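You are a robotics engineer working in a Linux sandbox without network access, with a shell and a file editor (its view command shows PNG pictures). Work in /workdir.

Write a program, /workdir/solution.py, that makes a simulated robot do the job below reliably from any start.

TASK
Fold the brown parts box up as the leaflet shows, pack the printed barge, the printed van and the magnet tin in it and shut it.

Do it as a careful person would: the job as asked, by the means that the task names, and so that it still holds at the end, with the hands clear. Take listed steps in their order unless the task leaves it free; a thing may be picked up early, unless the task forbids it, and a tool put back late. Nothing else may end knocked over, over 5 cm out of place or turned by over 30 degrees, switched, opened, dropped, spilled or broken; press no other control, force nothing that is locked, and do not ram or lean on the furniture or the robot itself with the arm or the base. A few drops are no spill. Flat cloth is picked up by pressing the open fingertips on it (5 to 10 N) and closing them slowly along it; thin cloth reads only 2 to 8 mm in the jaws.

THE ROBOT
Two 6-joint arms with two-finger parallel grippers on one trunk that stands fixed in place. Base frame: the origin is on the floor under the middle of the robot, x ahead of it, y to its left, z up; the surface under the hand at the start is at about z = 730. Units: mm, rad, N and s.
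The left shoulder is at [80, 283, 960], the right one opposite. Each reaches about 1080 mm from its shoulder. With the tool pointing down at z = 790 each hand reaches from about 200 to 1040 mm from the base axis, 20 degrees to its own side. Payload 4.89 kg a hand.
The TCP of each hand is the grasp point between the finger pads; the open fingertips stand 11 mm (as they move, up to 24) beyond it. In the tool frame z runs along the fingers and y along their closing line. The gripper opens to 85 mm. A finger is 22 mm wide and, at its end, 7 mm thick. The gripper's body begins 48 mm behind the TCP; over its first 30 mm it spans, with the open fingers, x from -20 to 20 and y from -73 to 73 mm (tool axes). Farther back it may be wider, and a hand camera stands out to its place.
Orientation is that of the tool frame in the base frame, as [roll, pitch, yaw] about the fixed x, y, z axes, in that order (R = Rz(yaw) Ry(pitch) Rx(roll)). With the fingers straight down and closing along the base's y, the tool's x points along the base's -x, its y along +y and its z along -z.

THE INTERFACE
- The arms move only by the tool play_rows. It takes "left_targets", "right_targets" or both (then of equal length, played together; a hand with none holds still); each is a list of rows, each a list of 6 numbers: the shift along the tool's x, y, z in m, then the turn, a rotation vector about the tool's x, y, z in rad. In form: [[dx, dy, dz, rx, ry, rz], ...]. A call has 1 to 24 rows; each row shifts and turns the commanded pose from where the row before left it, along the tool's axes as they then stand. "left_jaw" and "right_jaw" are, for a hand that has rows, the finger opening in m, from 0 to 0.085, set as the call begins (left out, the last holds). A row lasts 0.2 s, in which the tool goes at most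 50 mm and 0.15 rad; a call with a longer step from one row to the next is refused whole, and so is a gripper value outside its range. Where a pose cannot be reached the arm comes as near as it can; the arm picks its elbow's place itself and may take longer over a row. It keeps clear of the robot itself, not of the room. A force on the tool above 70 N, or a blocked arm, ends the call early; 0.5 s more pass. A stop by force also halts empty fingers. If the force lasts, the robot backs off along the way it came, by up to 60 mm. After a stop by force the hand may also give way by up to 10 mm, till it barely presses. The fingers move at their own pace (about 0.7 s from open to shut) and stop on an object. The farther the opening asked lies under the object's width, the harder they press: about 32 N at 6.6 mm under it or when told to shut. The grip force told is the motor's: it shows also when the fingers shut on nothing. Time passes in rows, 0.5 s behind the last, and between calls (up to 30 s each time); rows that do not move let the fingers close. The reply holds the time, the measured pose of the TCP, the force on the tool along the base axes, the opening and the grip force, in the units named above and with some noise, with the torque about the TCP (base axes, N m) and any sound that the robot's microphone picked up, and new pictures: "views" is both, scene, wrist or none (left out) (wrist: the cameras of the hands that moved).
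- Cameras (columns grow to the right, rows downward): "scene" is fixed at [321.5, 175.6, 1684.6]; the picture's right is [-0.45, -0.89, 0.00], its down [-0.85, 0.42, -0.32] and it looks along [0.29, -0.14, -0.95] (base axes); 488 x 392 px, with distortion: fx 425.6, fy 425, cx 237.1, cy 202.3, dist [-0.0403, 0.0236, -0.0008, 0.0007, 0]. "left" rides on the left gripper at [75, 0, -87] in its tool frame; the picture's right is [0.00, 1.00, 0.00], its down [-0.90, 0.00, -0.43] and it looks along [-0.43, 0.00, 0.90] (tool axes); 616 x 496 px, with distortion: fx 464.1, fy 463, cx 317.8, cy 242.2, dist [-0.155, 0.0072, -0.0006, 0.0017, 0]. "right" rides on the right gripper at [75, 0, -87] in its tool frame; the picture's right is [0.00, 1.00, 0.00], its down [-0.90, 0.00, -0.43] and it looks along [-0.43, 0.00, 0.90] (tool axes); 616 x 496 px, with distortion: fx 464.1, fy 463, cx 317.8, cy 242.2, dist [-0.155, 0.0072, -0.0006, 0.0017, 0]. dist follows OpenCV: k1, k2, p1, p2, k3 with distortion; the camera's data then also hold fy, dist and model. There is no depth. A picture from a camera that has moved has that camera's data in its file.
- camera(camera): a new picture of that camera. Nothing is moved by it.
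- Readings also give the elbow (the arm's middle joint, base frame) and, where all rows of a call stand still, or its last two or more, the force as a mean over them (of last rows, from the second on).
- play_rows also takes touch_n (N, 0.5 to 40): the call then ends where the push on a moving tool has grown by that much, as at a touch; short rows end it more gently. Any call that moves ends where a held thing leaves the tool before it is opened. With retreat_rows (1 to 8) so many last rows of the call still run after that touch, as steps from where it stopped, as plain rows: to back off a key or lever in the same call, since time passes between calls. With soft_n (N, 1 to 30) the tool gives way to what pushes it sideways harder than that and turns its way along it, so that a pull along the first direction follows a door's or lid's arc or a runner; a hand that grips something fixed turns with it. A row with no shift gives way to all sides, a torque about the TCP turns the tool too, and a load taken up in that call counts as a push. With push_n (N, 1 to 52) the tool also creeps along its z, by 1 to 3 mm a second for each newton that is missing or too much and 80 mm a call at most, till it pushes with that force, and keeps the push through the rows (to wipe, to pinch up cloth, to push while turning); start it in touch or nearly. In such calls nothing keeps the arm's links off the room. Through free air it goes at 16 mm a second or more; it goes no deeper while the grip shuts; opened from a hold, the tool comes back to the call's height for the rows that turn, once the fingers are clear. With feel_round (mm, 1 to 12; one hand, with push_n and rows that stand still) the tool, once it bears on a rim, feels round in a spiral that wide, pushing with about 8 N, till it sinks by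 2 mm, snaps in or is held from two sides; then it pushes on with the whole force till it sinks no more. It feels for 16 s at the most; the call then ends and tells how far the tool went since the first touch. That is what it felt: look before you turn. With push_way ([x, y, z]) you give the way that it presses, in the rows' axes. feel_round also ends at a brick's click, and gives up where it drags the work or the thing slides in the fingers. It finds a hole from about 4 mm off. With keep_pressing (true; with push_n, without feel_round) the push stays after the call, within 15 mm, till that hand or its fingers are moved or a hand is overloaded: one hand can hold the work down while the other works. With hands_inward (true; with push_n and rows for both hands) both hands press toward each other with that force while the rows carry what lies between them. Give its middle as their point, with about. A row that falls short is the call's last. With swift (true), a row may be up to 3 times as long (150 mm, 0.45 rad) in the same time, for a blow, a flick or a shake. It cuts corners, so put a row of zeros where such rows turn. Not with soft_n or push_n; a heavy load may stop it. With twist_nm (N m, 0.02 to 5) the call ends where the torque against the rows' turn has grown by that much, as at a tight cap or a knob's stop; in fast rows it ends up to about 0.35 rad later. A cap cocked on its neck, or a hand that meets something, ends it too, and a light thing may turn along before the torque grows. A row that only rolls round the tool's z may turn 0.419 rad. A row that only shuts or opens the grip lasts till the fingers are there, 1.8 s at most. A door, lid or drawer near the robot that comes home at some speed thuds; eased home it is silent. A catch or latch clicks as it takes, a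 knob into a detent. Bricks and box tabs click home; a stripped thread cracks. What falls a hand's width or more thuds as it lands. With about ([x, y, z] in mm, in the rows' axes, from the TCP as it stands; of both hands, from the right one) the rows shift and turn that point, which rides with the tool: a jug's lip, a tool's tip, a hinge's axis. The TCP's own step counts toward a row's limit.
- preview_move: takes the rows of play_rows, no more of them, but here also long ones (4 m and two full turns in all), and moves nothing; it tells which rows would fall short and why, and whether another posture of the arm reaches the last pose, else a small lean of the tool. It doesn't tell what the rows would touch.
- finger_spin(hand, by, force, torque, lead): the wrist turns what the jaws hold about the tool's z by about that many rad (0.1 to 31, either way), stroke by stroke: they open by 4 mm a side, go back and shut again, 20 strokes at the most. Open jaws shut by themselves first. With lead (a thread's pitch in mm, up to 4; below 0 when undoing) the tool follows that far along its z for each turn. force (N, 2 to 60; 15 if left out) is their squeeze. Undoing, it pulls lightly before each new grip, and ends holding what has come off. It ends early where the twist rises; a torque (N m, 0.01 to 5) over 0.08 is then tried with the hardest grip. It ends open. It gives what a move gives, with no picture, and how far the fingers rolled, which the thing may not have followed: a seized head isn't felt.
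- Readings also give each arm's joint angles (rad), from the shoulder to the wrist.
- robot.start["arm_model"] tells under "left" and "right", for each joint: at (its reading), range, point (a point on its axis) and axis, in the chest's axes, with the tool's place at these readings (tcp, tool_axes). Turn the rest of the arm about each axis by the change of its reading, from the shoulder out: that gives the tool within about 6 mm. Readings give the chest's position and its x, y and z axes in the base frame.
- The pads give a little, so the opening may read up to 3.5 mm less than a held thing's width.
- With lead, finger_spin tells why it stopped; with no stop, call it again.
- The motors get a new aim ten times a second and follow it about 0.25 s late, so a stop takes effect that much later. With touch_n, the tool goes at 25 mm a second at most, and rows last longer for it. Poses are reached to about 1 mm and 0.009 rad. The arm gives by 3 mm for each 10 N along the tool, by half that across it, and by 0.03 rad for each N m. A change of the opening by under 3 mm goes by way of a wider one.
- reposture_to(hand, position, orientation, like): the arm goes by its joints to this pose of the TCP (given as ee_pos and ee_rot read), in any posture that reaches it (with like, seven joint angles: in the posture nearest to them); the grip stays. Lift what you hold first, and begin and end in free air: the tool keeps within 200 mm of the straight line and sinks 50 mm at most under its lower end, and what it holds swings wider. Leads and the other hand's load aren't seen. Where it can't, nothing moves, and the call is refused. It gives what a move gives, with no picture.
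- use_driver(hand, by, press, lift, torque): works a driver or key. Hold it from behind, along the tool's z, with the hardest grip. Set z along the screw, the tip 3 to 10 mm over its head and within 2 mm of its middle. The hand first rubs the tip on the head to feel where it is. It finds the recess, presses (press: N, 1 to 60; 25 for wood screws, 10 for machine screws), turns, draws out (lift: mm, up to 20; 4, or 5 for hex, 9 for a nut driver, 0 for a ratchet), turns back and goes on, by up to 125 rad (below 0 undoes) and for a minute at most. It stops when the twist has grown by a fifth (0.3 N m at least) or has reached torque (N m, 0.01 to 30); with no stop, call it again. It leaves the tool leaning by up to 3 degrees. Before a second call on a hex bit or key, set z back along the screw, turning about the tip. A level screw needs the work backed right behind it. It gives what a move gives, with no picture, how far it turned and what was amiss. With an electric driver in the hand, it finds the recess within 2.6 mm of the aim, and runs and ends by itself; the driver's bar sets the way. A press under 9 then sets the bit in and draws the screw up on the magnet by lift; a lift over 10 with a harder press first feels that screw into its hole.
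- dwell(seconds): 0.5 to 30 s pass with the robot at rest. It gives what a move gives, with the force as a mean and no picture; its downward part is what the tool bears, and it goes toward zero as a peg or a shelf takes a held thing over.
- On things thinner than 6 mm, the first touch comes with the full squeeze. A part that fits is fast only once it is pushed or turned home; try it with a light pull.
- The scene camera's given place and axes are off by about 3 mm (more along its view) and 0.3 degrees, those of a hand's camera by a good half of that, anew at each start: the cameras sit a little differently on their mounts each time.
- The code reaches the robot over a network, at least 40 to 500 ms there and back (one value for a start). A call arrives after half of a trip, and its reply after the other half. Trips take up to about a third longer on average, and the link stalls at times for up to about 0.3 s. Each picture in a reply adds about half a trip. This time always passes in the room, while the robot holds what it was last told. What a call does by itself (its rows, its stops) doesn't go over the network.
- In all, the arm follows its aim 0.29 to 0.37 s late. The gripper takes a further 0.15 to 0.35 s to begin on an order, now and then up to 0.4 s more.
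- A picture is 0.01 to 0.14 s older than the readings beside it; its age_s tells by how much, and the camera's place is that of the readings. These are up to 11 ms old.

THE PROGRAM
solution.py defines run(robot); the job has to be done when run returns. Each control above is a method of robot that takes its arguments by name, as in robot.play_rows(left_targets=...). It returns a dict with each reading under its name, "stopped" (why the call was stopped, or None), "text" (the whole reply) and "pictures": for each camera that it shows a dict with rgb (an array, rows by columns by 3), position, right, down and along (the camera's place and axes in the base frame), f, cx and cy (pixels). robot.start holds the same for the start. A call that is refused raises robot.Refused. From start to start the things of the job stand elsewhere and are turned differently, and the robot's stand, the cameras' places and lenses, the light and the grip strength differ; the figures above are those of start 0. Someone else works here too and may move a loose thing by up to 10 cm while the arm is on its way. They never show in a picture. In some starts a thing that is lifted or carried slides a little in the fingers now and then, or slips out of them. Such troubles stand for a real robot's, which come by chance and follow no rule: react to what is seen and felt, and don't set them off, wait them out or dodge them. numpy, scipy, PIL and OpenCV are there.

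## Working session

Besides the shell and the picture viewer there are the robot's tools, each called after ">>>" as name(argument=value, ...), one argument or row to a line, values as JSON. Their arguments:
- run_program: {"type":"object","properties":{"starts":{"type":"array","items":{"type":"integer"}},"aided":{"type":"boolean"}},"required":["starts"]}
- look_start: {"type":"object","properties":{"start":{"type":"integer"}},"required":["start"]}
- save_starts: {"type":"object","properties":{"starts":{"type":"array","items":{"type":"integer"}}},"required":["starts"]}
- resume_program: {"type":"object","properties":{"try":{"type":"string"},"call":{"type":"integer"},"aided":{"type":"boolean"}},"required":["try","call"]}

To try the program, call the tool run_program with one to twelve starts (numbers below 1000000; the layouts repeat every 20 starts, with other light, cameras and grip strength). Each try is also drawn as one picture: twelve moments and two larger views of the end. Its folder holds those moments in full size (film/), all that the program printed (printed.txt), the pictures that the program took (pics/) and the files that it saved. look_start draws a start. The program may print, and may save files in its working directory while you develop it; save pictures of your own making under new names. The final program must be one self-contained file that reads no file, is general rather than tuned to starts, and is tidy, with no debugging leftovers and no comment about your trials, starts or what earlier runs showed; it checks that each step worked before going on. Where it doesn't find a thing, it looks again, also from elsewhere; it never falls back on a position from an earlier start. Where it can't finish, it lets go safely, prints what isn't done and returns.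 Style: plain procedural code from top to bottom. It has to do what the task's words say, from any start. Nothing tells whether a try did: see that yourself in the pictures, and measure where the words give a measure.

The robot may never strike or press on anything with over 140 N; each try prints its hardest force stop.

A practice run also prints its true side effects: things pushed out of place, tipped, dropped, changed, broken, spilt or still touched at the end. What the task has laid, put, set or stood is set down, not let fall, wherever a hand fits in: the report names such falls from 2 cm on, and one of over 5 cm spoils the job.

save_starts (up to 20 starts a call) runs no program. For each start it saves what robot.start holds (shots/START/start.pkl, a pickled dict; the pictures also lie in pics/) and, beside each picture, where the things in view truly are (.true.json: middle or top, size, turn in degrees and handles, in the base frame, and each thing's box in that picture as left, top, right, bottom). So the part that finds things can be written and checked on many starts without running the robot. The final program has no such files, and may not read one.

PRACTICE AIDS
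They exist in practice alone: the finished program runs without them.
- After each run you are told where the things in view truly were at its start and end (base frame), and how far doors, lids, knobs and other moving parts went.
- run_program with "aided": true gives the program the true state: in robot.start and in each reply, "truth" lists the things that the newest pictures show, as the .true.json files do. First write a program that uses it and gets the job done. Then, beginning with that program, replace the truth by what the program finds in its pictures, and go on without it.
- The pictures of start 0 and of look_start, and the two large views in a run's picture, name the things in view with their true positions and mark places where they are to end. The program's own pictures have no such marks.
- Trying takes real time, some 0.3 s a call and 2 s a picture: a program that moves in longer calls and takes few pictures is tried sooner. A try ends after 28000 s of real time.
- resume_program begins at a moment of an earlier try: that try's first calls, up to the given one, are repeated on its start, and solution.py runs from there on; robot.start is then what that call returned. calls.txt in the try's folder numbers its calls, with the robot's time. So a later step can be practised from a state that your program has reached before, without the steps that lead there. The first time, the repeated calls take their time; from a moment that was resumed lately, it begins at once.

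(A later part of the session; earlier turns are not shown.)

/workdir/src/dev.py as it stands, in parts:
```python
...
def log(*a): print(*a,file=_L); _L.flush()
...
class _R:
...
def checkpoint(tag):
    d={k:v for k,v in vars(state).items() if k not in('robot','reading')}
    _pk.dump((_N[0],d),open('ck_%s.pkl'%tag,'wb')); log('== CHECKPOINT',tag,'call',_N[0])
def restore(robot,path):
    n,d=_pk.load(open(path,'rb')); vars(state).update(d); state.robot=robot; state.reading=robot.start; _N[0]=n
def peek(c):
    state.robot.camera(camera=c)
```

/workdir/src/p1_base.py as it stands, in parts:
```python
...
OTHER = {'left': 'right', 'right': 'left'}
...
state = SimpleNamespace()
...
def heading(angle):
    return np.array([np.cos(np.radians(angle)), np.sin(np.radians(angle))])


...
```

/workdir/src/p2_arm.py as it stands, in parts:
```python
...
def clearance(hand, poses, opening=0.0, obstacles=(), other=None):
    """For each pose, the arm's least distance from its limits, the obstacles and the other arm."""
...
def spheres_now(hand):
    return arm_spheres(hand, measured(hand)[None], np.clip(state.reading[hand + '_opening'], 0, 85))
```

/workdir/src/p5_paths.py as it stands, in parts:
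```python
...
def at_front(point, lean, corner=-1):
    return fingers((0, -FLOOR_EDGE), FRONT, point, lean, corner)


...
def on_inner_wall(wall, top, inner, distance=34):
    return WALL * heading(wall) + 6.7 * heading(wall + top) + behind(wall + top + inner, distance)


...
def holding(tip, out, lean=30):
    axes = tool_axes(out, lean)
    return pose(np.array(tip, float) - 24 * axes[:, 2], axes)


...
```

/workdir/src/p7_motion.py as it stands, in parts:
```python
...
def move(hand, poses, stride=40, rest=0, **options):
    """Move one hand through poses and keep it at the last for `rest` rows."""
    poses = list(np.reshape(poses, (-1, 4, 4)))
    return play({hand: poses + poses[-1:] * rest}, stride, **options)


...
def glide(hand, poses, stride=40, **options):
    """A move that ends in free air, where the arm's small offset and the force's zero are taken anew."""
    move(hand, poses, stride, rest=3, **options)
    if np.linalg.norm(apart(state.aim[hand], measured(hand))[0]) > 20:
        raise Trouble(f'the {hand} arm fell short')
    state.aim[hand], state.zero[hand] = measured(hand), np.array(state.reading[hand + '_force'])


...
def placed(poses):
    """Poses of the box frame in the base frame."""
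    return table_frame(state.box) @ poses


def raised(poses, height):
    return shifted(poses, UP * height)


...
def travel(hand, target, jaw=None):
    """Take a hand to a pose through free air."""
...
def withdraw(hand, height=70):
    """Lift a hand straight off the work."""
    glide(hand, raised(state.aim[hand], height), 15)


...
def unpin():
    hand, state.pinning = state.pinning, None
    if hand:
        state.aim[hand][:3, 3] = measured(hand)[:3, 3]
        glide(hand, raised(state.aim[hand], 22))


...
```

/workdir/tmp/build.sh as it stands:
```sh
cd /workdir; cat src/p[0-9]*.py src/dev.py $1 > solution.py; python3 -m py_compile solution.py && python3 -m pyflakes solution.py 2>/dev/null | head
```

View /workdir/tmp/a.png

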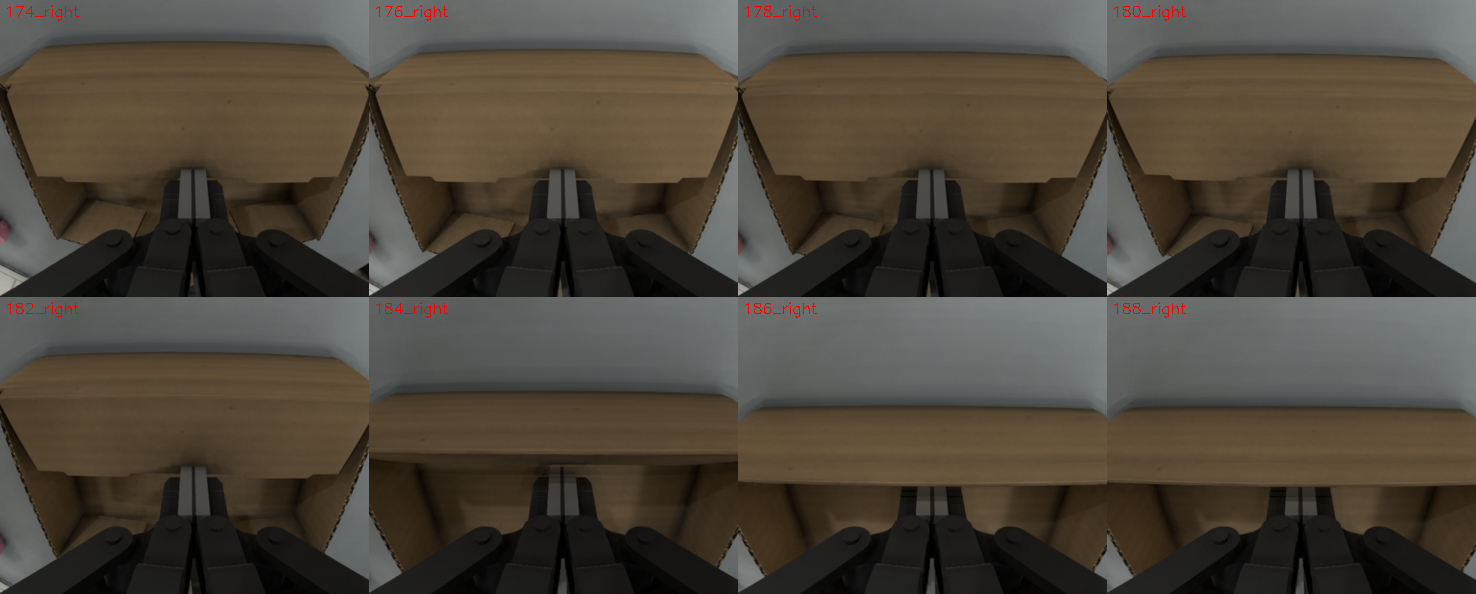

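```bash
cd /workdir && for r in 019 020; do echo == $r; sed -E 's/ +/ /g' runs/${r}_start1/log.txt | cut -c1-170 | tail -28; done; grep -h "wt" runs/024_start1/log.txt | tail -2 | cut -c1-200; cat dev/lib0.py | grep -n "def snap" -A14
```

```text
== 019
(88, 90, 70) right t 218.1 tcpB [ -0.2 -31.5 41.3] err [1.2 1.5 1.4] rerr 0.005 F [ 1.1 3.6 -0.3] oF [-1.6 0.2 23.9] op 0.0 stop None
 snap right bw=0 fw=88 iw=66 lbe=92 lfe=90 ls=91 l=-0 rbe=91 rfe=90 rs=91 wt=90 [0. 0.] (-46.0, 0)
 right t 225.9 tcpB [ -0.1 -92.7 95. ] err [-0.4 -0.2 0.3] rerr 0.003 F [-0.1 0.5 1.2] oF [-2.4 1.6 23.6] op 0.0 stop None
 right t 227.0 tcpB [ -0.1 -92.6 124.9] err [-0.3 -0.2 0.2] rerr 0.004 F [-0.1 -0.4 0.1] oF [-1.4 0.8 24. ] op 0.0 stop None
 snap rest right bw=0 fw=40 iw=35 lbe=92 lfe=88 ls=86 l=-0 rbe=91 rfe=88 rs=85 wt=49 [0. 0.] (-46.0, 0)
 right t 230.9 tcpB [ -0.3 -114.4 131.1] err [0.6 1. 0.6] rerr 0.005 F [-0.3 -0.4 0.1] oF [-2.2 2. 24.9] op 74.7 stop None
 right t 233.4 tcpB [ -0.1 -90.3 60. ] err [ 0.1 0.2 -0.5] rerr 0.006 F [-0.2 0.2 0.5] oF [-1.1 0.9 24.1] op 74.7 stop None
wall right t 236.7 tcpB [ 0.7 -46. 68.1] err [ 0.9 -0.1 -0.4] rerr 0.010 F [-0.6 -2.3 -1. ] oF [-0.6 1.1 24.4] op 75.4 stop None
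 snap right bw=0 fw=89 iw=35 lbe=92 lfe=90 ls=86 l=-0 rbe=91 rfe=91 rs=85 wt=49 [0. 0.] (-46.0, 0)
(1, 30, 38, 54) right t 239.0 tcpB [ -0.4 -54. 64.8] err [-0.3 0.3 0.4] rerr 0.006 F [-0. -1.8 -0.1] oF [-0.9 1.8 24.1] op 54.0 stop None
 snap right bw=0 fw=89 iw=35 lbe=92 lfe=93 ls=86 l=-0 rbe=91 rfe=91 rs=85 wt=49 [0. 0.] (-46.0, 0)
(1, 29, 20, 45) right t 241.6 tcpB [ -0. -48.2 58.7] err [ 0.5 0.5 -0.5] rerr 0.006 F [-0.1 -2.4 -0.1] oF [-1.7 1.2 24.4] op 45.8 stop None
 snap right bw=0 fw=90 iw=39 lbe=92 lfe=94 ls=86 l=-0 rbe=91 rfe=94 rs=85 wt=58 [0. 0.] (-46.0, 0)
(1, 25, 5, 37) right t 243.9 tcpB [ -0.2 -46.4 54.2] err [-0.3 -0.1 2.7] rerr 0.003 F [ 1.3 -2.5 1. ] oF [-0.4 1.6 24.3] op 37.6 stop stopped in row 5 (right hand): the h
 snap right bw=0 fw=90 iw=53 lbe=92 lfe=94 ls=86 l=-0 rbe=91 rfe=94 rs=86 wt=66 [0. 0.] (-46.0, 0)
(1, 21, 0, 28) right t 246.3 tcpB [ 0.1 -48.4 48.7] err [ 0.2 -0. 1.8] rerr 0.004 F [-1. -3.9 5.4] oF [-0.4 1. 23.2] op 28.8 stop None
 snap right bw=0 fw=91 iw=58 lbe=92 lfe=93 ls=88 l=-0 rbe=91 rfe=93 rs=88 wt=80 [0. 0.] (-46.0, 0)
(1, 18, 0, 20) right t 249.1 tcpB [ 0.1 -52. 46.3] err [0.4 0.3 1.9] rerr 0.007 F [ 1.3 -3.7 4.9] oF [-0. 2.4 23.7] op 21.5 stop None
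 snap right bw=0 fw=91 iw=62 lbe=92 lfe=92 ls=89 l=-0 rbe=91 rfe=92 rs=89 wt=90 [0. 0.] (-46.0, 0)
(1, 16, 0, 13) right t 251.2 tcpB [ 0.4 -54.9 44.4] err [1.1 0.5 1.8] rerr 0.009 F [-1.4 -0.6 4.8] oF [-1.3 1.5 23.4] op 18.7 stop None
 snap right bw=0 fw=89 iw=69 lbe=92 lfe=90 ls=89 l=-0 rbe=91 rfe=90 rs=89 wt=92 [0. 0.] (-46.0, 0)
(1.5, 16, 0, 0) right t 253.4 tcpB [ 0.3 -55.7 44.7] err [1.9 1.4 2.1] rerr 0.021 F [-1.4 4.1 3. ] oF [ 0.4 0.9 23.8] op 17.2 stop None
 snap right bw=0 fw=88 iw=76 lbe=92 lfe=90 ls=89 l=-0 rbe=91 rfe=90 rs=89 wt=87 [0. 0.] (-46.0, 0)
still right t 256.1 tcpB [ 0.5 -55.2 45.8] err [2.3 1.6 3.2] rerr 0.023 F [0. 1.2 2.6] oF [-0.2 1.7 23.9] op 31.5 stop None
 snap right bw=0 fw=88 iw=64 lbe=92 lfe=89 ls=89 l=-0 rbe=91 rfe=89 rs=89 wt=83 [0. 0.] (-46.0, 0)
 right t 257.9 tcpB [ 0.7 -57.6 100.4] err [ 0.8 -0.2 -2.2] rerr 0.004 F [-0.6 0.2 -0.1] oF [-1.5 1.6 24.8] op 30.5 stop None
 snap right bw=0 fw=52 iw=42 lbe=92 lfe=89 ls=86 l=-0 rbe=91 rfe=89 rs=85 wt=53 [0. 0.] (-46.0, 0)
 snap scene bw=0 fw=52 iw=42 lbe=92 lfe=89 ls=86 l=-0 rbe=91 rfe=89 rs=85 wt=53 [0. 0.] (-46.0, 0)
== 020
(1, 16, 0, 24) right t 249.2 tcpB [ 0. -50.4 42.3] err [0.1 0.1 0.1] rerr 0.005 F [ 1.7 -2.7 5.4] oF [-1.9 1.5 27. ] op 25.2 stop None
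 snap right bw=0 fw=91 iw=61 lbe=92 lfe=92 ls=89 l=-0 rbe=91 rfe=92 rs=89 wt=89 [0. 0.] (-46.0, 0)
(1, 8, 0, 24) right t 251.3 tcpB [ 0.5 -50.8 33. ] err [ 0.1 -0.6 -1.2] rerr 0.007 F [ 1.3 0. -0.3] oF [-1.9 1.5 26.4] op 24.8 stop stopped in row 4 (right hand): the hel
 snap right bw=0 fw=89 iw=61 lbe=92 lfe=90 ls=90 l=-0 rbe=91 rfe=90 rs=90 wt=96 [0. 0.] (-46.0, 0)
(1.5, 7, 0, 0) right t 254.3 tcpB [ 0.4 -58.3 34.8] err [-1.4 -1.9 1.2] rerr 0.013 F [-0.1 -5.9 4.5] oF [-2.4 1.7 24. ] op 9.1 stop None
 snap right bw=0 fw=90 iw=109 lbe=92 lfe=90 ls=88 l=-0 rbe=91 rfe=90 rs=88 wt=71 [0. 0.] (-46.0, 0)
(1.5, 7, 0, 0) right t 256.5 tcpB [ 0.4 -58.3 34.8] err [-1.4 -1.9 1.2] rerr 0.014 F [ 0.8 -5.5 3.4] oF [-1.9 2.3 24. ] op 9.1 stop None
 snap right bw=0 fw=90 iw=109 lbe=92 lfe=90 ls=88 l=-0 rbe=91 rfe=90 rs=88 wt=72 [0. 0.] (-46.0, 0)
(1.5, 7, 6, 0) right t 258.6 tcpB [ 0.1 -59.3 34.9] err [-0.4 -0.6 0.7] rerr 0.041 F [2.2 0.8 3.3] oF [-1.3 1.7 24.5] op 11.2 stop None
 snap right bw=0 fw=90 iw=108 lbe=92 lfe=90 ls=88 l=-0 rbe=91 rfe=90 rs=88 wt=71 [0. 0.] (-46.0, 0)
(1.5, 7, 12, 0) right t 261.4 tcpB [ 0.1 -60. 34.4] err [ 1. 0.8 -0.1] rerr 0.029 F [ 2.8 7.5 -1.2] oF [-3.1 1.9 25.3] op 15.4 stop None
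 snap right bw=0 fw=90 iw=108 lbe=92 lfe=90 ls=88 l=-0 rbe=91 rfe=90 rs=88 wt=70 [0. 0.] (-46.0, 0)
(1.5, 7, 0, 0) right t 263.8 tcpB [ 0.2 -58.3 33.9] err [-1.5 -1.8 0.3] rerr 0.014 F [ 0.9 -5.9 1.4] oF [-0.6 0.2 23.1] op 9.1 stop None heard: click, click
 snap right bw=0 fw=90 iw=100 lbe=92 lfe=90 ls=89 l=-0 rbe=91 rfe=90 rs=89 wt=80 [0. 0.] (-46.0, 0)
(1.5, 6, -4, 0) right t 266.0 tcpB [ 0.3 -57.4 33.4] err [-2.1 -2.4 1.4] rerr 0.016 F [ -0.4 -11.3 4.7] oF [-2.6 3.5 23.3] op 11.0 stop None
 snap right bw=0 fw=91 iw=100 lbe=92 lfe=90 ls=89 l=-0 rbe=91 rfe=90 rs=89 wt=80 [0. 0.] (-46.0, 0)
still right t 268.9 tcpB [ 0.1 -57.4 33.5] err [-2.2 -2.2 1.5] rerr 0.013 F [-0.5 0.1 -0.3] oF [-1.6 3.1 24.7] op 30.0 stop None
 snap right bw=0 fw=89 iw=99 lbe=92 lfe=90 ls=89 l=-0 rbe=91 rfe=90 rs=89 wt=80 [0. 0.] (-46.0, 0)
 right t 270.7 tcpB [ 0.8 -54.2 93.8] err [ 0.6 -0.5 1.8] rerr 0.007 F [-0.2 0.6 -0.2] oF [-1.4 2.2 23.3] op 30.0 stop None
 snap right bw=0 fw=89 iw=99 lbe=92 lfe=90 ls=89 l=-0 rbe=91 rfe=90 rs=89 wt=80 [0. 0.] (-46.0, 0)
 snap scene bw=0 fw=89 iw=99 lbe=92 lfe=90 ls=89 l=-0 rbe=91 rfe=90 rs=89 wt=80 [0. 0.] (-46.0, 0)
   snap  left bw=87 fw=89 iw=98 lbe=90 llw=96 ls=90 l=95 lf=84 rbe=90 rlw=96 wt=81 [ 0.  -2.8] (-47.0, 0)
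   snap  scene bw=87 fw=89 iw=98 llw=96 ls=90 l=95 lf=84 rbe=90 rlw=96 rs=90 wt=81 [ 0.  -2.8] (-47.0, 0)
62:def snap(c='scene',tag=''):
63-    r=S['robot'].camera(camera=c); upd(r); log('   snap',tag,c,angles(),toB(boxpose()[0])[:2],boxpose()[1:]); return r
64-CT=np.c_[[0,1,0],[-.902,0,-.4316],[-.4316,0,.902]]
65-def lookpose(cam,target,down):
66-    a=unit(np.array(target,float)-cam); d=np.array(down,float); d=unit(d-a*(a@d))
67-    R=Rot.from_matrix(np.c_[np.cross(d,a),d,a]@CT.T).as_matrix()
68-    return np.array(cam)-R@np.array([75,0,-87]),R
69-Z=np.array([0,0,1.])
70-
71-def still(h,tag='still',**kw):
72-    return path(h,[S['cmd'][h]]*3,tag=tag,**kw)
73-def exact(h,p,R=None,**kw):
74-    goto(h,p,R,**kw); rel(h,np.array(p)-meas(h)[0],tag='fix')
75-def hold(h,p,out,t=20,f=25,cam=None,z=0):
76-    t=np.radians(t); out=D(out)
```

```bash
cd /workdir && cat > dev/f3.py <<'EOF'
def oiw(fw,th,s): return on_inner_wall(fw,(th-fw)/2,(th-fw)/2,s)
def run(robot):
    robot=_R(robot); restore(robot,'/workdir/runs/027_start20/ck_lifted.pkl'); hand='right'
    try:
        P=[at_front(p,10) for p in ((98, 11), (90, 11), (84, 20), (75, 33), (60, 52), (40, 67))]
        glide(hand, raised(placed(P[0]), 20))
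        move(hand,placed(np.array(P)),7,rest=2); peek(hand)
        for fw,th,s,lean,c in ((50,120,37,8,-1),(66,145,37,4,-1),(76,165,37,0,-1),(80,180,37,0,-1),(83,200,18,0,1),(85,220,20,0,1),(87,240,25,0,1),(89,255,31,-2,1)):
            move(hand,placed(at_front(oiw(fw,th,s),lean,c)),5,rest=2); peek(hand)
        checkpoint('creased')
        for u,z in ((-11,12),(-8,11),(-5,10),(-2,9),(-2,7),(-2,5),(-2,3)):
            move(hand,placed(at_front((u,z),-3,1)),2,rest=3); peek(hand)
        move(hand,placed(at_front((-20,10),0,1)),2,rest=3); peek(hand)
    except Exception:
        log(_tb.format_exc()); print(_tb.format_exc()[-300:])
EOF
sh tmp/build.sh dev/f3.py
cat > tmp/L.sh <<'EOF'
# L.sh [pattern-to-drop] : log of the last run, CAM lines joined to the call before
R=$(ls -d /workdir/runs/* | tail -1)
sed -E 's/ +/ /g; s/stopped in row ([0-9]+).*force on the tool changed.*/TOUCH/; s/stopped in row [0-9]+ .*left the tool.*/LEFT/; s/(l|r)be=[0-9-]+ ?//g' $R/log.txt | grep -v -E "${1:-glide<(travel|withdraw|unpin|survey)}" | awk '{ if ($2=="CAM") {$1="";$2="";$3=""; printf " |%s", $0} else printf "\n%s", $0 } END{print ""}' | sed -E 's/ +/ /g' | cut -c1-190
EOF
```

```text
(no output)
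```

>>> resume_program(
  try="027_start20",
  call=117,
  aided=true,
)

```text
start 20: the program ran to its end; ended at 430 s after 35 calls; force stops 0; side effects: order box is still touched; order box inner is still touched; picture: runs/028_start20/film.png
truly, at the start (base frame, mm): brown parts box middle [587.0, 86.0, 731.0], turned -8.0 degrees; printed barge middle [462.0, 236.0, 739.0], turned 159.0 degrees; brown parts box inside top [587.0, 88.0, 733.0], turned -8.0 degrees; printed van middle [798.0, 150.0, 739.0], turned -70.0 degrees; magnet tin middle [707.0, -139.0, 738.0], turned -70.0 degrees; brown parts box inner wall middle [568.0, -48.0, 731.0], turned to -0.0 degrees (shut 90.0, open 0.0); brown parts box wall top middle [571.0, -23.0, 731.0], turned to -0.0 degrees (shut 90.0, open 0.0); brown parts box front wall middle [575.0, 3.0, 731.0], turned to -0.0 degrees (shut 90.0, open 0.0); brown parts box left front ear middle [472.0, 15.0, 731.0], turned to -0.0 degrees (shut 90.0, open 0.0); brown parts box right front ear middle [678.0, -15.0, 731.0], turned to -0.0 degrees (shut 90.0, open 0.0); brown parts box lid flap middle [621.0, 321.0, 731.0], turned to 0.0 degrees (shut 90.0, open 0.0); parts box leaflet middle [895.0, 313.0, 863.0], turned -49.0 degrees; brown parts box lid middle [611.0, 248.0, 731.0], turned to -0.0 degrees (shut 90.0, open 0.0); brown parts box left side middle [484.0, 101.0, 731.0], turned to -0.0 degrees (shut 90.0, open 0.0); brown parts box right lid wing middle [704.0, 237.0, 731.0], turned to 0.0 degrees (shut 90.0, open 0.0); brown parts box right side middle [690.0, 71.0, 731.0], turned to 0.0 degrees (shut 90.0, open 0.0)
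truly, at the end (base frame, mm): brown parts box middle [592.0, 84.0, 731.0], turned -8.0 degrees; printed barge middle [353.0, 191.0, 739.0], turned 151.0 degrees; brown parts box inside top [592.0, 85.0, 733.0], turned -8.0 degrees; printed van middle [798.0, 150.0, 739.0], turned -70.0 degrees; magnet tin middle [707.0, -139.0, 738.0], turned -70.0 degrees; brown parts box inner wall middle [585.0, 35.0, 760.0], turned to 109.0 degrees (shut 90.0, open 0.0); brown parts box front wall middle [583.0, 22.0, 754.0], turned to 88.4 degrees (shut 90.0, open 0.0); brown parts box wall top middle [583.0, 24.0, 779.0], turned to 50.3 degrees (shut 90.0, open 0.0); brown parts box back wall middle [604.0, 167.0, 731.0], turned to 0.2 degrees (shut 90.0, open 0.0); brown parts box right back ear middle [656.0, 133.0, 754.0], turned to 90.0 degrees (shut 90.0, open 0.0); brown parts box left back ear middle [544.0, 149.0, 754.0], turned to 91.4 degrees (shut 90.0, open 0.0); brown parts box left front ear middle [530.0, 34.0, 755.0], turned to 89.5 degrees (shut 90.0, open 0.0); brown parts box right front ear middle [636.0, 18.0, 755.0], turned to 89.5 degrees (shut 90.0, open 0.0); brown parts box left side middle [511.0, 96.0, 754.0], turned to 88.7 degrees (shut 90.0, open 0.0); brown parts box right side middle [673.0, 72.0, 754.0], turned to 88.6 degrees (shut 90.0, open 0.0); brown parts box lid middle [616.0, 245.0, 732.0], turned to -0.2 degrees (shut 90.0, open 0.0)
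truly, parts that move: brown parts box inner wall turns from 90 (shut) to 0 (open) degrees: -0 at the start, -0 to 123.2 on the way, 109 at the end; brown parts box wall top turns from 90 (shut) to 0 (open) degrees: -0 at the start, -0 to 60.3 on the way, 50.3 at the end; brown parts box front wall turns from 90 (shut) to 0 (open) degrees: -0 at the start, -0.2 to 92.4 on the way, 88.4 at the end; brown parts box left front ear turns from 90 (shut) to 0 (open) degrees: -0 at the start, -0 to 103.1 on the way, 89.5 at the end; brown parts box right front ear turns from 90 (shut) to 0 (open) degrees: -0 at the start, -0 to 109.3 on the way, 89.5 at the end; brown parts box lid flap turns from 90 (shut) to 0 (open) degrees: 0 at the start, 0 to 0 on the way, 0 at the end; brown parts box lid turns from 90 (shut) to 0 (open) degrees: -0 at the start, -0.2 to -0 on the way, -0.2 at the end; brown parts box left side turns from 90 (shut) to 0 (open) degrees: -0 at the start, -0 to 88.8 on the way, 88.7 at the end
```

```bash
cd /workdir; sh tmp/L.sh
```

```text
118 381s glide r [ 1.3 -172.5 53.8] F[-0.2 -0.6 -0.2] op0.0 
119 386s r [ -0.4 -115.8 89.6] F[-0.1 -2.5 -0.8] op0.0 | fw=34 iw=48 lfe=90 ls=77 rfe=92 rs=76 wt=13
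121 389s r [ -0.5 -88.4 96.9] F[ 0.5 -1.9 2. ] op0.0 | fw=52 iw=54 lfe=90 ls=77 rfe=92 rs=76 wt=15
123 392s r [ -0.5 -61.4 94.6] F[-0.7 -0.9 3.5] op0.0 | fw=69 iw=62 lfe=90 ls=77 rfe=92 rs=76 wt=16
125 395s r [ -0.5 -44.6 85.8] F[ 1.3 -0.9 3. ] op0.0 | fw=80 iw=72 lfe=90 ls=77 rfe=92 rs=76 wt=15
127 398s r [ -0.7 -37.8 78.1] F[ 2.7 -0. 4.7] op0.0 | fw=87 iw=78 lfe=95 ls=78 rfe=100 rs=78 wt=15
129 400s r [ -0.9 -32.7 75.9] F[-1.2 1.9 16.6] op0.0 | fw=92 iw=80 lfe=102 ls=80 rfe=108 rs=81 wt=15
131 402s r [ -0.6 -32. 75.1] F[-4.8 -1.6 32.3] op0.0 | fw=92 iw=79 lfe=102 ls=81 rfe=108 rs=82 wt=18
133 405s r [ -0.6 -31.7 73.6] F[-5. -2.2 50.6] op0.0 | fw=92 iw=76 lfe=103 ls=82 rfe=109 rs=84 wt=25
135 407s r [ -0.9 -30.8 72.1] F[-10.4 -1. 67.8] op0.0 | fw=92 iw=74 lfe=102 ls=84 rfe=109 rs=86 wt=33
== CHECKPOINT creased call 136
137 410s r [ -2. -38.2 36.3] F[1.4 4.4 3.1] op0.0 | fw=91 iw=123 lfe=90 ls=89 rfe=90 rs=89 wt=50
139 413s r [ -1.9 -39.9 34.4] F[-0.5 4.8 2.7] op0.0 | fw=91 iw=122 lfe=90 ls=89 rfe=90 rs=89 wt=54
141 416s r [ -1.9 -42.4 33.6] F[0.2 9.2 1.5] op0.0 | fw=91 iw=121 lfe=90 ls=89 rfe=90 rs=89 wt=58
143 418s r [ -2. -44. 33.9] F[ 0.1 12.2 1.5] op0.0 | fw=91 iw=121 lfe=90 ls=89 rfe=90 rs=89 wt=59
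145 421s r [ -2. -44.3 33.8] F[-0.6 12.1 5.6] op0.0 | fw=91 iw=120 lfe=90 ls=89 rfe=90 rs=89 wt=59
147 423s r [ -2.2 -44.7 32. ] F[ 0.5 12.1 6.1] op0.0 | fw=91 iw=120 lfe=90 ls=89 rfe=90 rs=89 wt=60
149 425s r [ -1.7 -44.5 30.8] F[-0.3 13.3 7.8] op0.0 | fw=90 iw=119 lfe=90 ls=89 rfe=90 rs=89 wt=60
151 430s r [ -0.8 -31.9 33.4] F[0.4 2.5 1.2] op0.0 | fw=88 iw=109 lfe=90 ls=89 rfe=90 rs=89 wt=50
```

```bash
cd /workdir
cat > dev/f4.py <<'EOF'
def front2(hand):
    other=OTHER[hand]
    P=[at_front(p,l) for p,l in (((98, 11),10), ((90, 11),10), ((84, 20),10), ((75, 33),10), ((60, 52),10), ((40, 67),10),((20,74),8),((-4,70),4))]
    glide(hand, raised(placed(P[0]), 20))
    move(hand,placed(np.array(P)),7,rest=2); peek(hand)
    for p in ((1,62),(-6,53),(-6,48),(-6,43),(-12,40),(-20,35),(-23,28),(-20,17),(-16,9)):
        move(hand,placed(at_front(p,0,1)),4,rest=2); peek(hand)
    move(hand,placed(at_front((-16,-4),0,1)),3,rest=2); peek(hand)
    checkpoint('standing')
    unpin(); withdraw(other,60)
    holds=np.array([holding((58*s,-58,57),heading(90-90*s+t),45) for s in (1,-1) for t in (0,25,-25)])
    room=clearance(other,placed(holds),0,[state.scenery],spheres_now(hand)); log(room)
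    hold=placed(holds[np.argmax(room)])
    travel(other,raised(hold,50),jaw=0); glide(other,raised(hold,6),10); peek(hand)
    move(other, state.aim[other], rest=2, push_n=30, push_way=(-hold[2, :3]).tolist(), keep_pressing=True); state.pinning=other
    peek(hand); peek(other)
    move(hand,placed(at_front((-16,7),0,1)),3,rest=2); peek(hand)
    for u in (-12,-9,-6,-3,0):
        move(hand,placed(at_front((u,7),-3,1)),2,rest=2); peek(hand)
        if 'click' in state.reading['text']: break
    move(hand,placed(at_front((-22,9),0,1)),3,rest=2); peek(hand)
    unpin(); withdraw(other,40); peek(hand)
def run(robot):
    robot=_R(robot); restore(robot,'/workdir/runs/027_start20/ck_lifted.pkl'); hand='right'
    try: front2(hand)
    except Exception:
        log(_tb.format_exc()); print(_tb.format_exc()[-300:])
EOF
sh tmp/build.sh dev/f4.py
```

```text
(no output)
```

>>> resume_program(
  try="027_start20",
  call=117,
  aided=true,
)

```text
start 20: the program ran to its end; ended at 419 s after 26 calls; force stops 0; side effects: order box is still touched; order box inner is still touched; picture: runs/029_start20/film.png
truly, at the start (base frame, mm): brown parts box middle [587.0, 86.0, 731.0], turned -8.0 degrees; printed barge middle [462.0, 236.0, 739.0], turned 159.0 degrees; brown parts box inside top [587.0, 88.0, 733.0], turned -8.0 degrees; printed van middle [798.0, 150.0, 739.0], turned -70.0 degrees; magnet tin middle [707.0, -139.0, 738.0], turned -70.0 degrees; brown parts box inner wall middle [568.0, -48.0, 731.0], turned to -0.0 degrees (shut 90.0, open 0.0); brown parts box wall top middle [571.0, -23.0, 731.0], turned to -0.0 degrees (shut 90.0, open 0.0); brown parts box front wall middle [575.0, 3.0, 731.0], turned to -0.0 degrees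 (shut 90.0, open 0.0); brown parts box left front ear middle [472.0, 15.0, 731.0], turned to -0.0 degrees (shut 90.0, open 0.0); brown parts box right front ear middle [678.0, -15.0, 731.0], turned to -0.0 degrees (shut 90.0, open 0.0); brown parts box lid flap middle [621.0, 321.0, 731.0], turned to 0.0 degrees (shut 90.0, open 0.0); parts box leaflet middle [895.0, 313.0, 863.0], turned -49.0 degrees; brown parts box lid middle [611.0, 248.0, 731.0], turned to -0.0 degrees (shut 90.0, open 0.0); brown parts box left side middle [484.0, 101.0, 731.0], turned to -0.0 degrees (shut 90.0, open 0.0); brown parts box right lid wing middle [704.0, 237.0, 731.0], turned to 0.0 degrees (shut 90.0, open 0.0); brown parts box right side middle [690.0, 71.0, 731.0], turned to 0.0 degrees (shut 90.0, open 0.0)
truly, at the end (base frame, mm): brown parts box middle [592.0, 86.0, 731.0], turned -8.0 degrees; printed barge middle [353.0, 191.0, 739.0], turned 151.0 degrees; printed van middle [798.0, 150.0, 739.0], turned -70.0 degrees; magnet tin middle [707.0, -139.0, 738.0], turned -70.0 degrees; brown parts box inner wall middle [585.0, 36.0, 761.0], turned to 131.3 degrees (shut 90.0, open 0.0); brown parts box front wall middle [584.0, 25.0, 754.0], turned to 90.6 degrees (shut 90.0, open 0.0); brown parts box wall top middle [584.0, 28.0, 780.0], turned to 31.4 degrees (shut 90.0, open 0.0); brown parts box left front ear middle [532.0, 36.0, 754.0], turned to 90.0 degrees (shut 90.0, open 0.0); brown parts box right front ear middle [636.0, 21.0, 754.0], turned to 90.0 degrees (shut 90.0, open 0.0); brown parts box left side middle [512.0, 98.0, 754.0], turned to 89.9 degrees (shut 90.0, open 0.0); brown parts box right side middle [673.0, 74.0, 754.0], turned to 89.9 degrees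 (shut 90.0, open 0.0); brown parts box left back ear middle [545.0, 151.0, 754.0], turned to 91.4 degrees (shut 90.0, open 0.0); brown parts box right back ear middle [656.0, 135.0, 754.0], turned to 90.0 degrees (shut 90.0, open 0.0); brown parts box back wall middle [605.0, 169.0, 732.0], turned to 0.1 degrees (shut 90.0, open 0.0); brown parts box lid middle [616.0, 248.0, 732.0], turned to -0.1 degrees (shut 90.0, open 0.0); brown parts box left lid wing middle [524.0, 264.0, 732.0], turned to -0.0 degrees (shut 90.0, open 0.0)
truly, parts that move: brown parts box inner wall turns from 90 (shut) to 0 (open) degrees: -0 at the start, -0 to 135.6 on the way, 131.3 at the end; brown parts box wall top turns from 90 (shut) to 0 (open) degrees: -0 at the start, -0 to 31.4 on the way, 31.4 at the end; brown parts box front wall turns from 90 (shut) to 0 (open) degrees: -0 at the start, -0 to 90.7 on the way, 90.6 at the end; brown parts box left front ear turns from 90 (shut) to 0 (open) degrees: -0 at the start, -0 to 94.2 on the way, 90 at the end; brown parts box right front ear turns from 90 (shut) to 0 (open) degrees: -0 at the start, -0 to 99.9 on the way, 90 at the end; brown parts box lid flap turns from 90 (shut) to 0 (open) degrees: 0 at the start, 0 to 0 on the way, 0 at the end; brown parts box lid turns from 90 (shut) to 0 (open) degrees: -0 at the start, -0.1 to -0 on the way, -0.1 at the end; brown parts box left side turns from 90 (shut) to 0 (open) degrees: -0 at the start, -0 to 89.9 on the way, 89.9 at the end
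ion.py", line 1428, in front2
    travel(other,raised(hold,50),jaw=0); glide(other,raised(hold,6),10); peek(hand)
    ~~~~~~^^^^^^^^^^^^^^^^^^^^^^^^^^^^^
  File "solution.py", line 856, in travel
    raise Trouble(f'the {hand} hand has no free way')
<run_path>.Trouble: the left hand has no free way
```

```bash
cd /workdir; sh tmp/L.sh XXX
```

```text
118 381s glide<front2 r [ 1.5 -172.4 54. ] F[-0.6 0.3 0.2] op0.0 
119 387s front2 r [ -0.5 -82.6 94.8] F[-1.5 -3. 3.4] op0.0 
120 388s front2 r [ -0.6 -69.6 94.3] F[-0.5 -1.2 2.8] op0.0 | front2 fw=63 iw=62 lfe=90 ls=77 rfe=92 rs=76 wt=16
122 391s front2 r [ -0.5 -53.1 86.8] F[-0.5 -0.8 3.7] op0.0 | front2 fw=72 iw=74 lfe=90 ls=77 rfe=92 rs=76 wt=16
124 394s front2 r [ -0.5 -45.1 79.6] F[-0.9 1.2 8.5] op0.0 | front2 fw=80 iw=81 lfe=94 ls=78 rfe=99 rs=77 wt=16
126 396s front2 r [ -0.6 -45. 76.9] F[-1.9 -0.4 12. ] op0.0 | front2 fw=79 iw=86 lfe=94 ls=80 rfe=99 rs=80 wt=16
128 399s front2 r [ -0.4 -44.5 76.5] F[-2.9 -0.8 21.1] op0.0 | front2 fw=80 iw=89 lfe=94 ls=81 rfe=100 rs=81 wt=16
130 401s front2 r [ -0.7 -39.2 68.1] F[0.8 2. 9.4] op0.0 | front2 fw=86 iw=116 lfe=89 ls=87 rfe=89 rs=87 wt=17
132 403s front2 r [ -1.6 -30.9 60.1] F[0.9 0.9 5.6] op0.0 | front2 fw=87 iw=120 lfe=89 ls=88 rfe=89 rs=88 wt=16
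134 406s front2 r [ -1.8 -28.4 52.5] F[0.5 1.3 2.7] op0.0 | front2 fw=88 iw=128 lfe=89 ls=88 rfe=89 rs=88 wt=14
136 408s front2 r [ -1.9 -29.8 42.1] F[0.8 3.5 3.7] op0.0 | front2 fw=91 iw=136 lfe=90 ls=89 rfe=90 rs=89 wt=18
138 411s front2 r [ -1.8 -32.6 34.2] F[0.6 6.7 3.9] op0.0 | front2 fw=91 iw=132 lfe=90 ls=90 rfe=90 rs=90 wt=30
140 414s front2 r [ -2.1 -33.4 26.4] F[-5.9 1. 16.5] op0.0 | front2 fw=91 iw=131 lfe=90 ls=90 rfe=90 rs=90 wt=31
== CHECKPOINT standing call 141
142 416s glide<unpin<front2 l [ 1.2 40.2 40.6] F[-0.2 0.2 0.2] op0.0 
143 419s glide<withdraw<front2 l [ 0.5 41.9 99.8] F[-0.1 0.4 -0.4] op0.0 
[ 0.9 1.8 -15.1 2.5 4.8 -1.4]
Traceback (most recent call last):
 File "solution.py", line 1439, in run
 try: front2(hand)
 ~~~~~~^^^^^^
 File "solution.py", line 1428, in front2
 travel(other,raised(hold,50),jaw=0); glide(other,raised(hold,6),10); peek(hand)
 ~~~~~~^^^^^^^^^^^^^^^^^^^^^^^^^^^^^
 File "solution.py", line 856, in travel
 raise Trouble(f'the {hand} hand has no free way')
<run_path>.Trouble: the left hand has no free way
```

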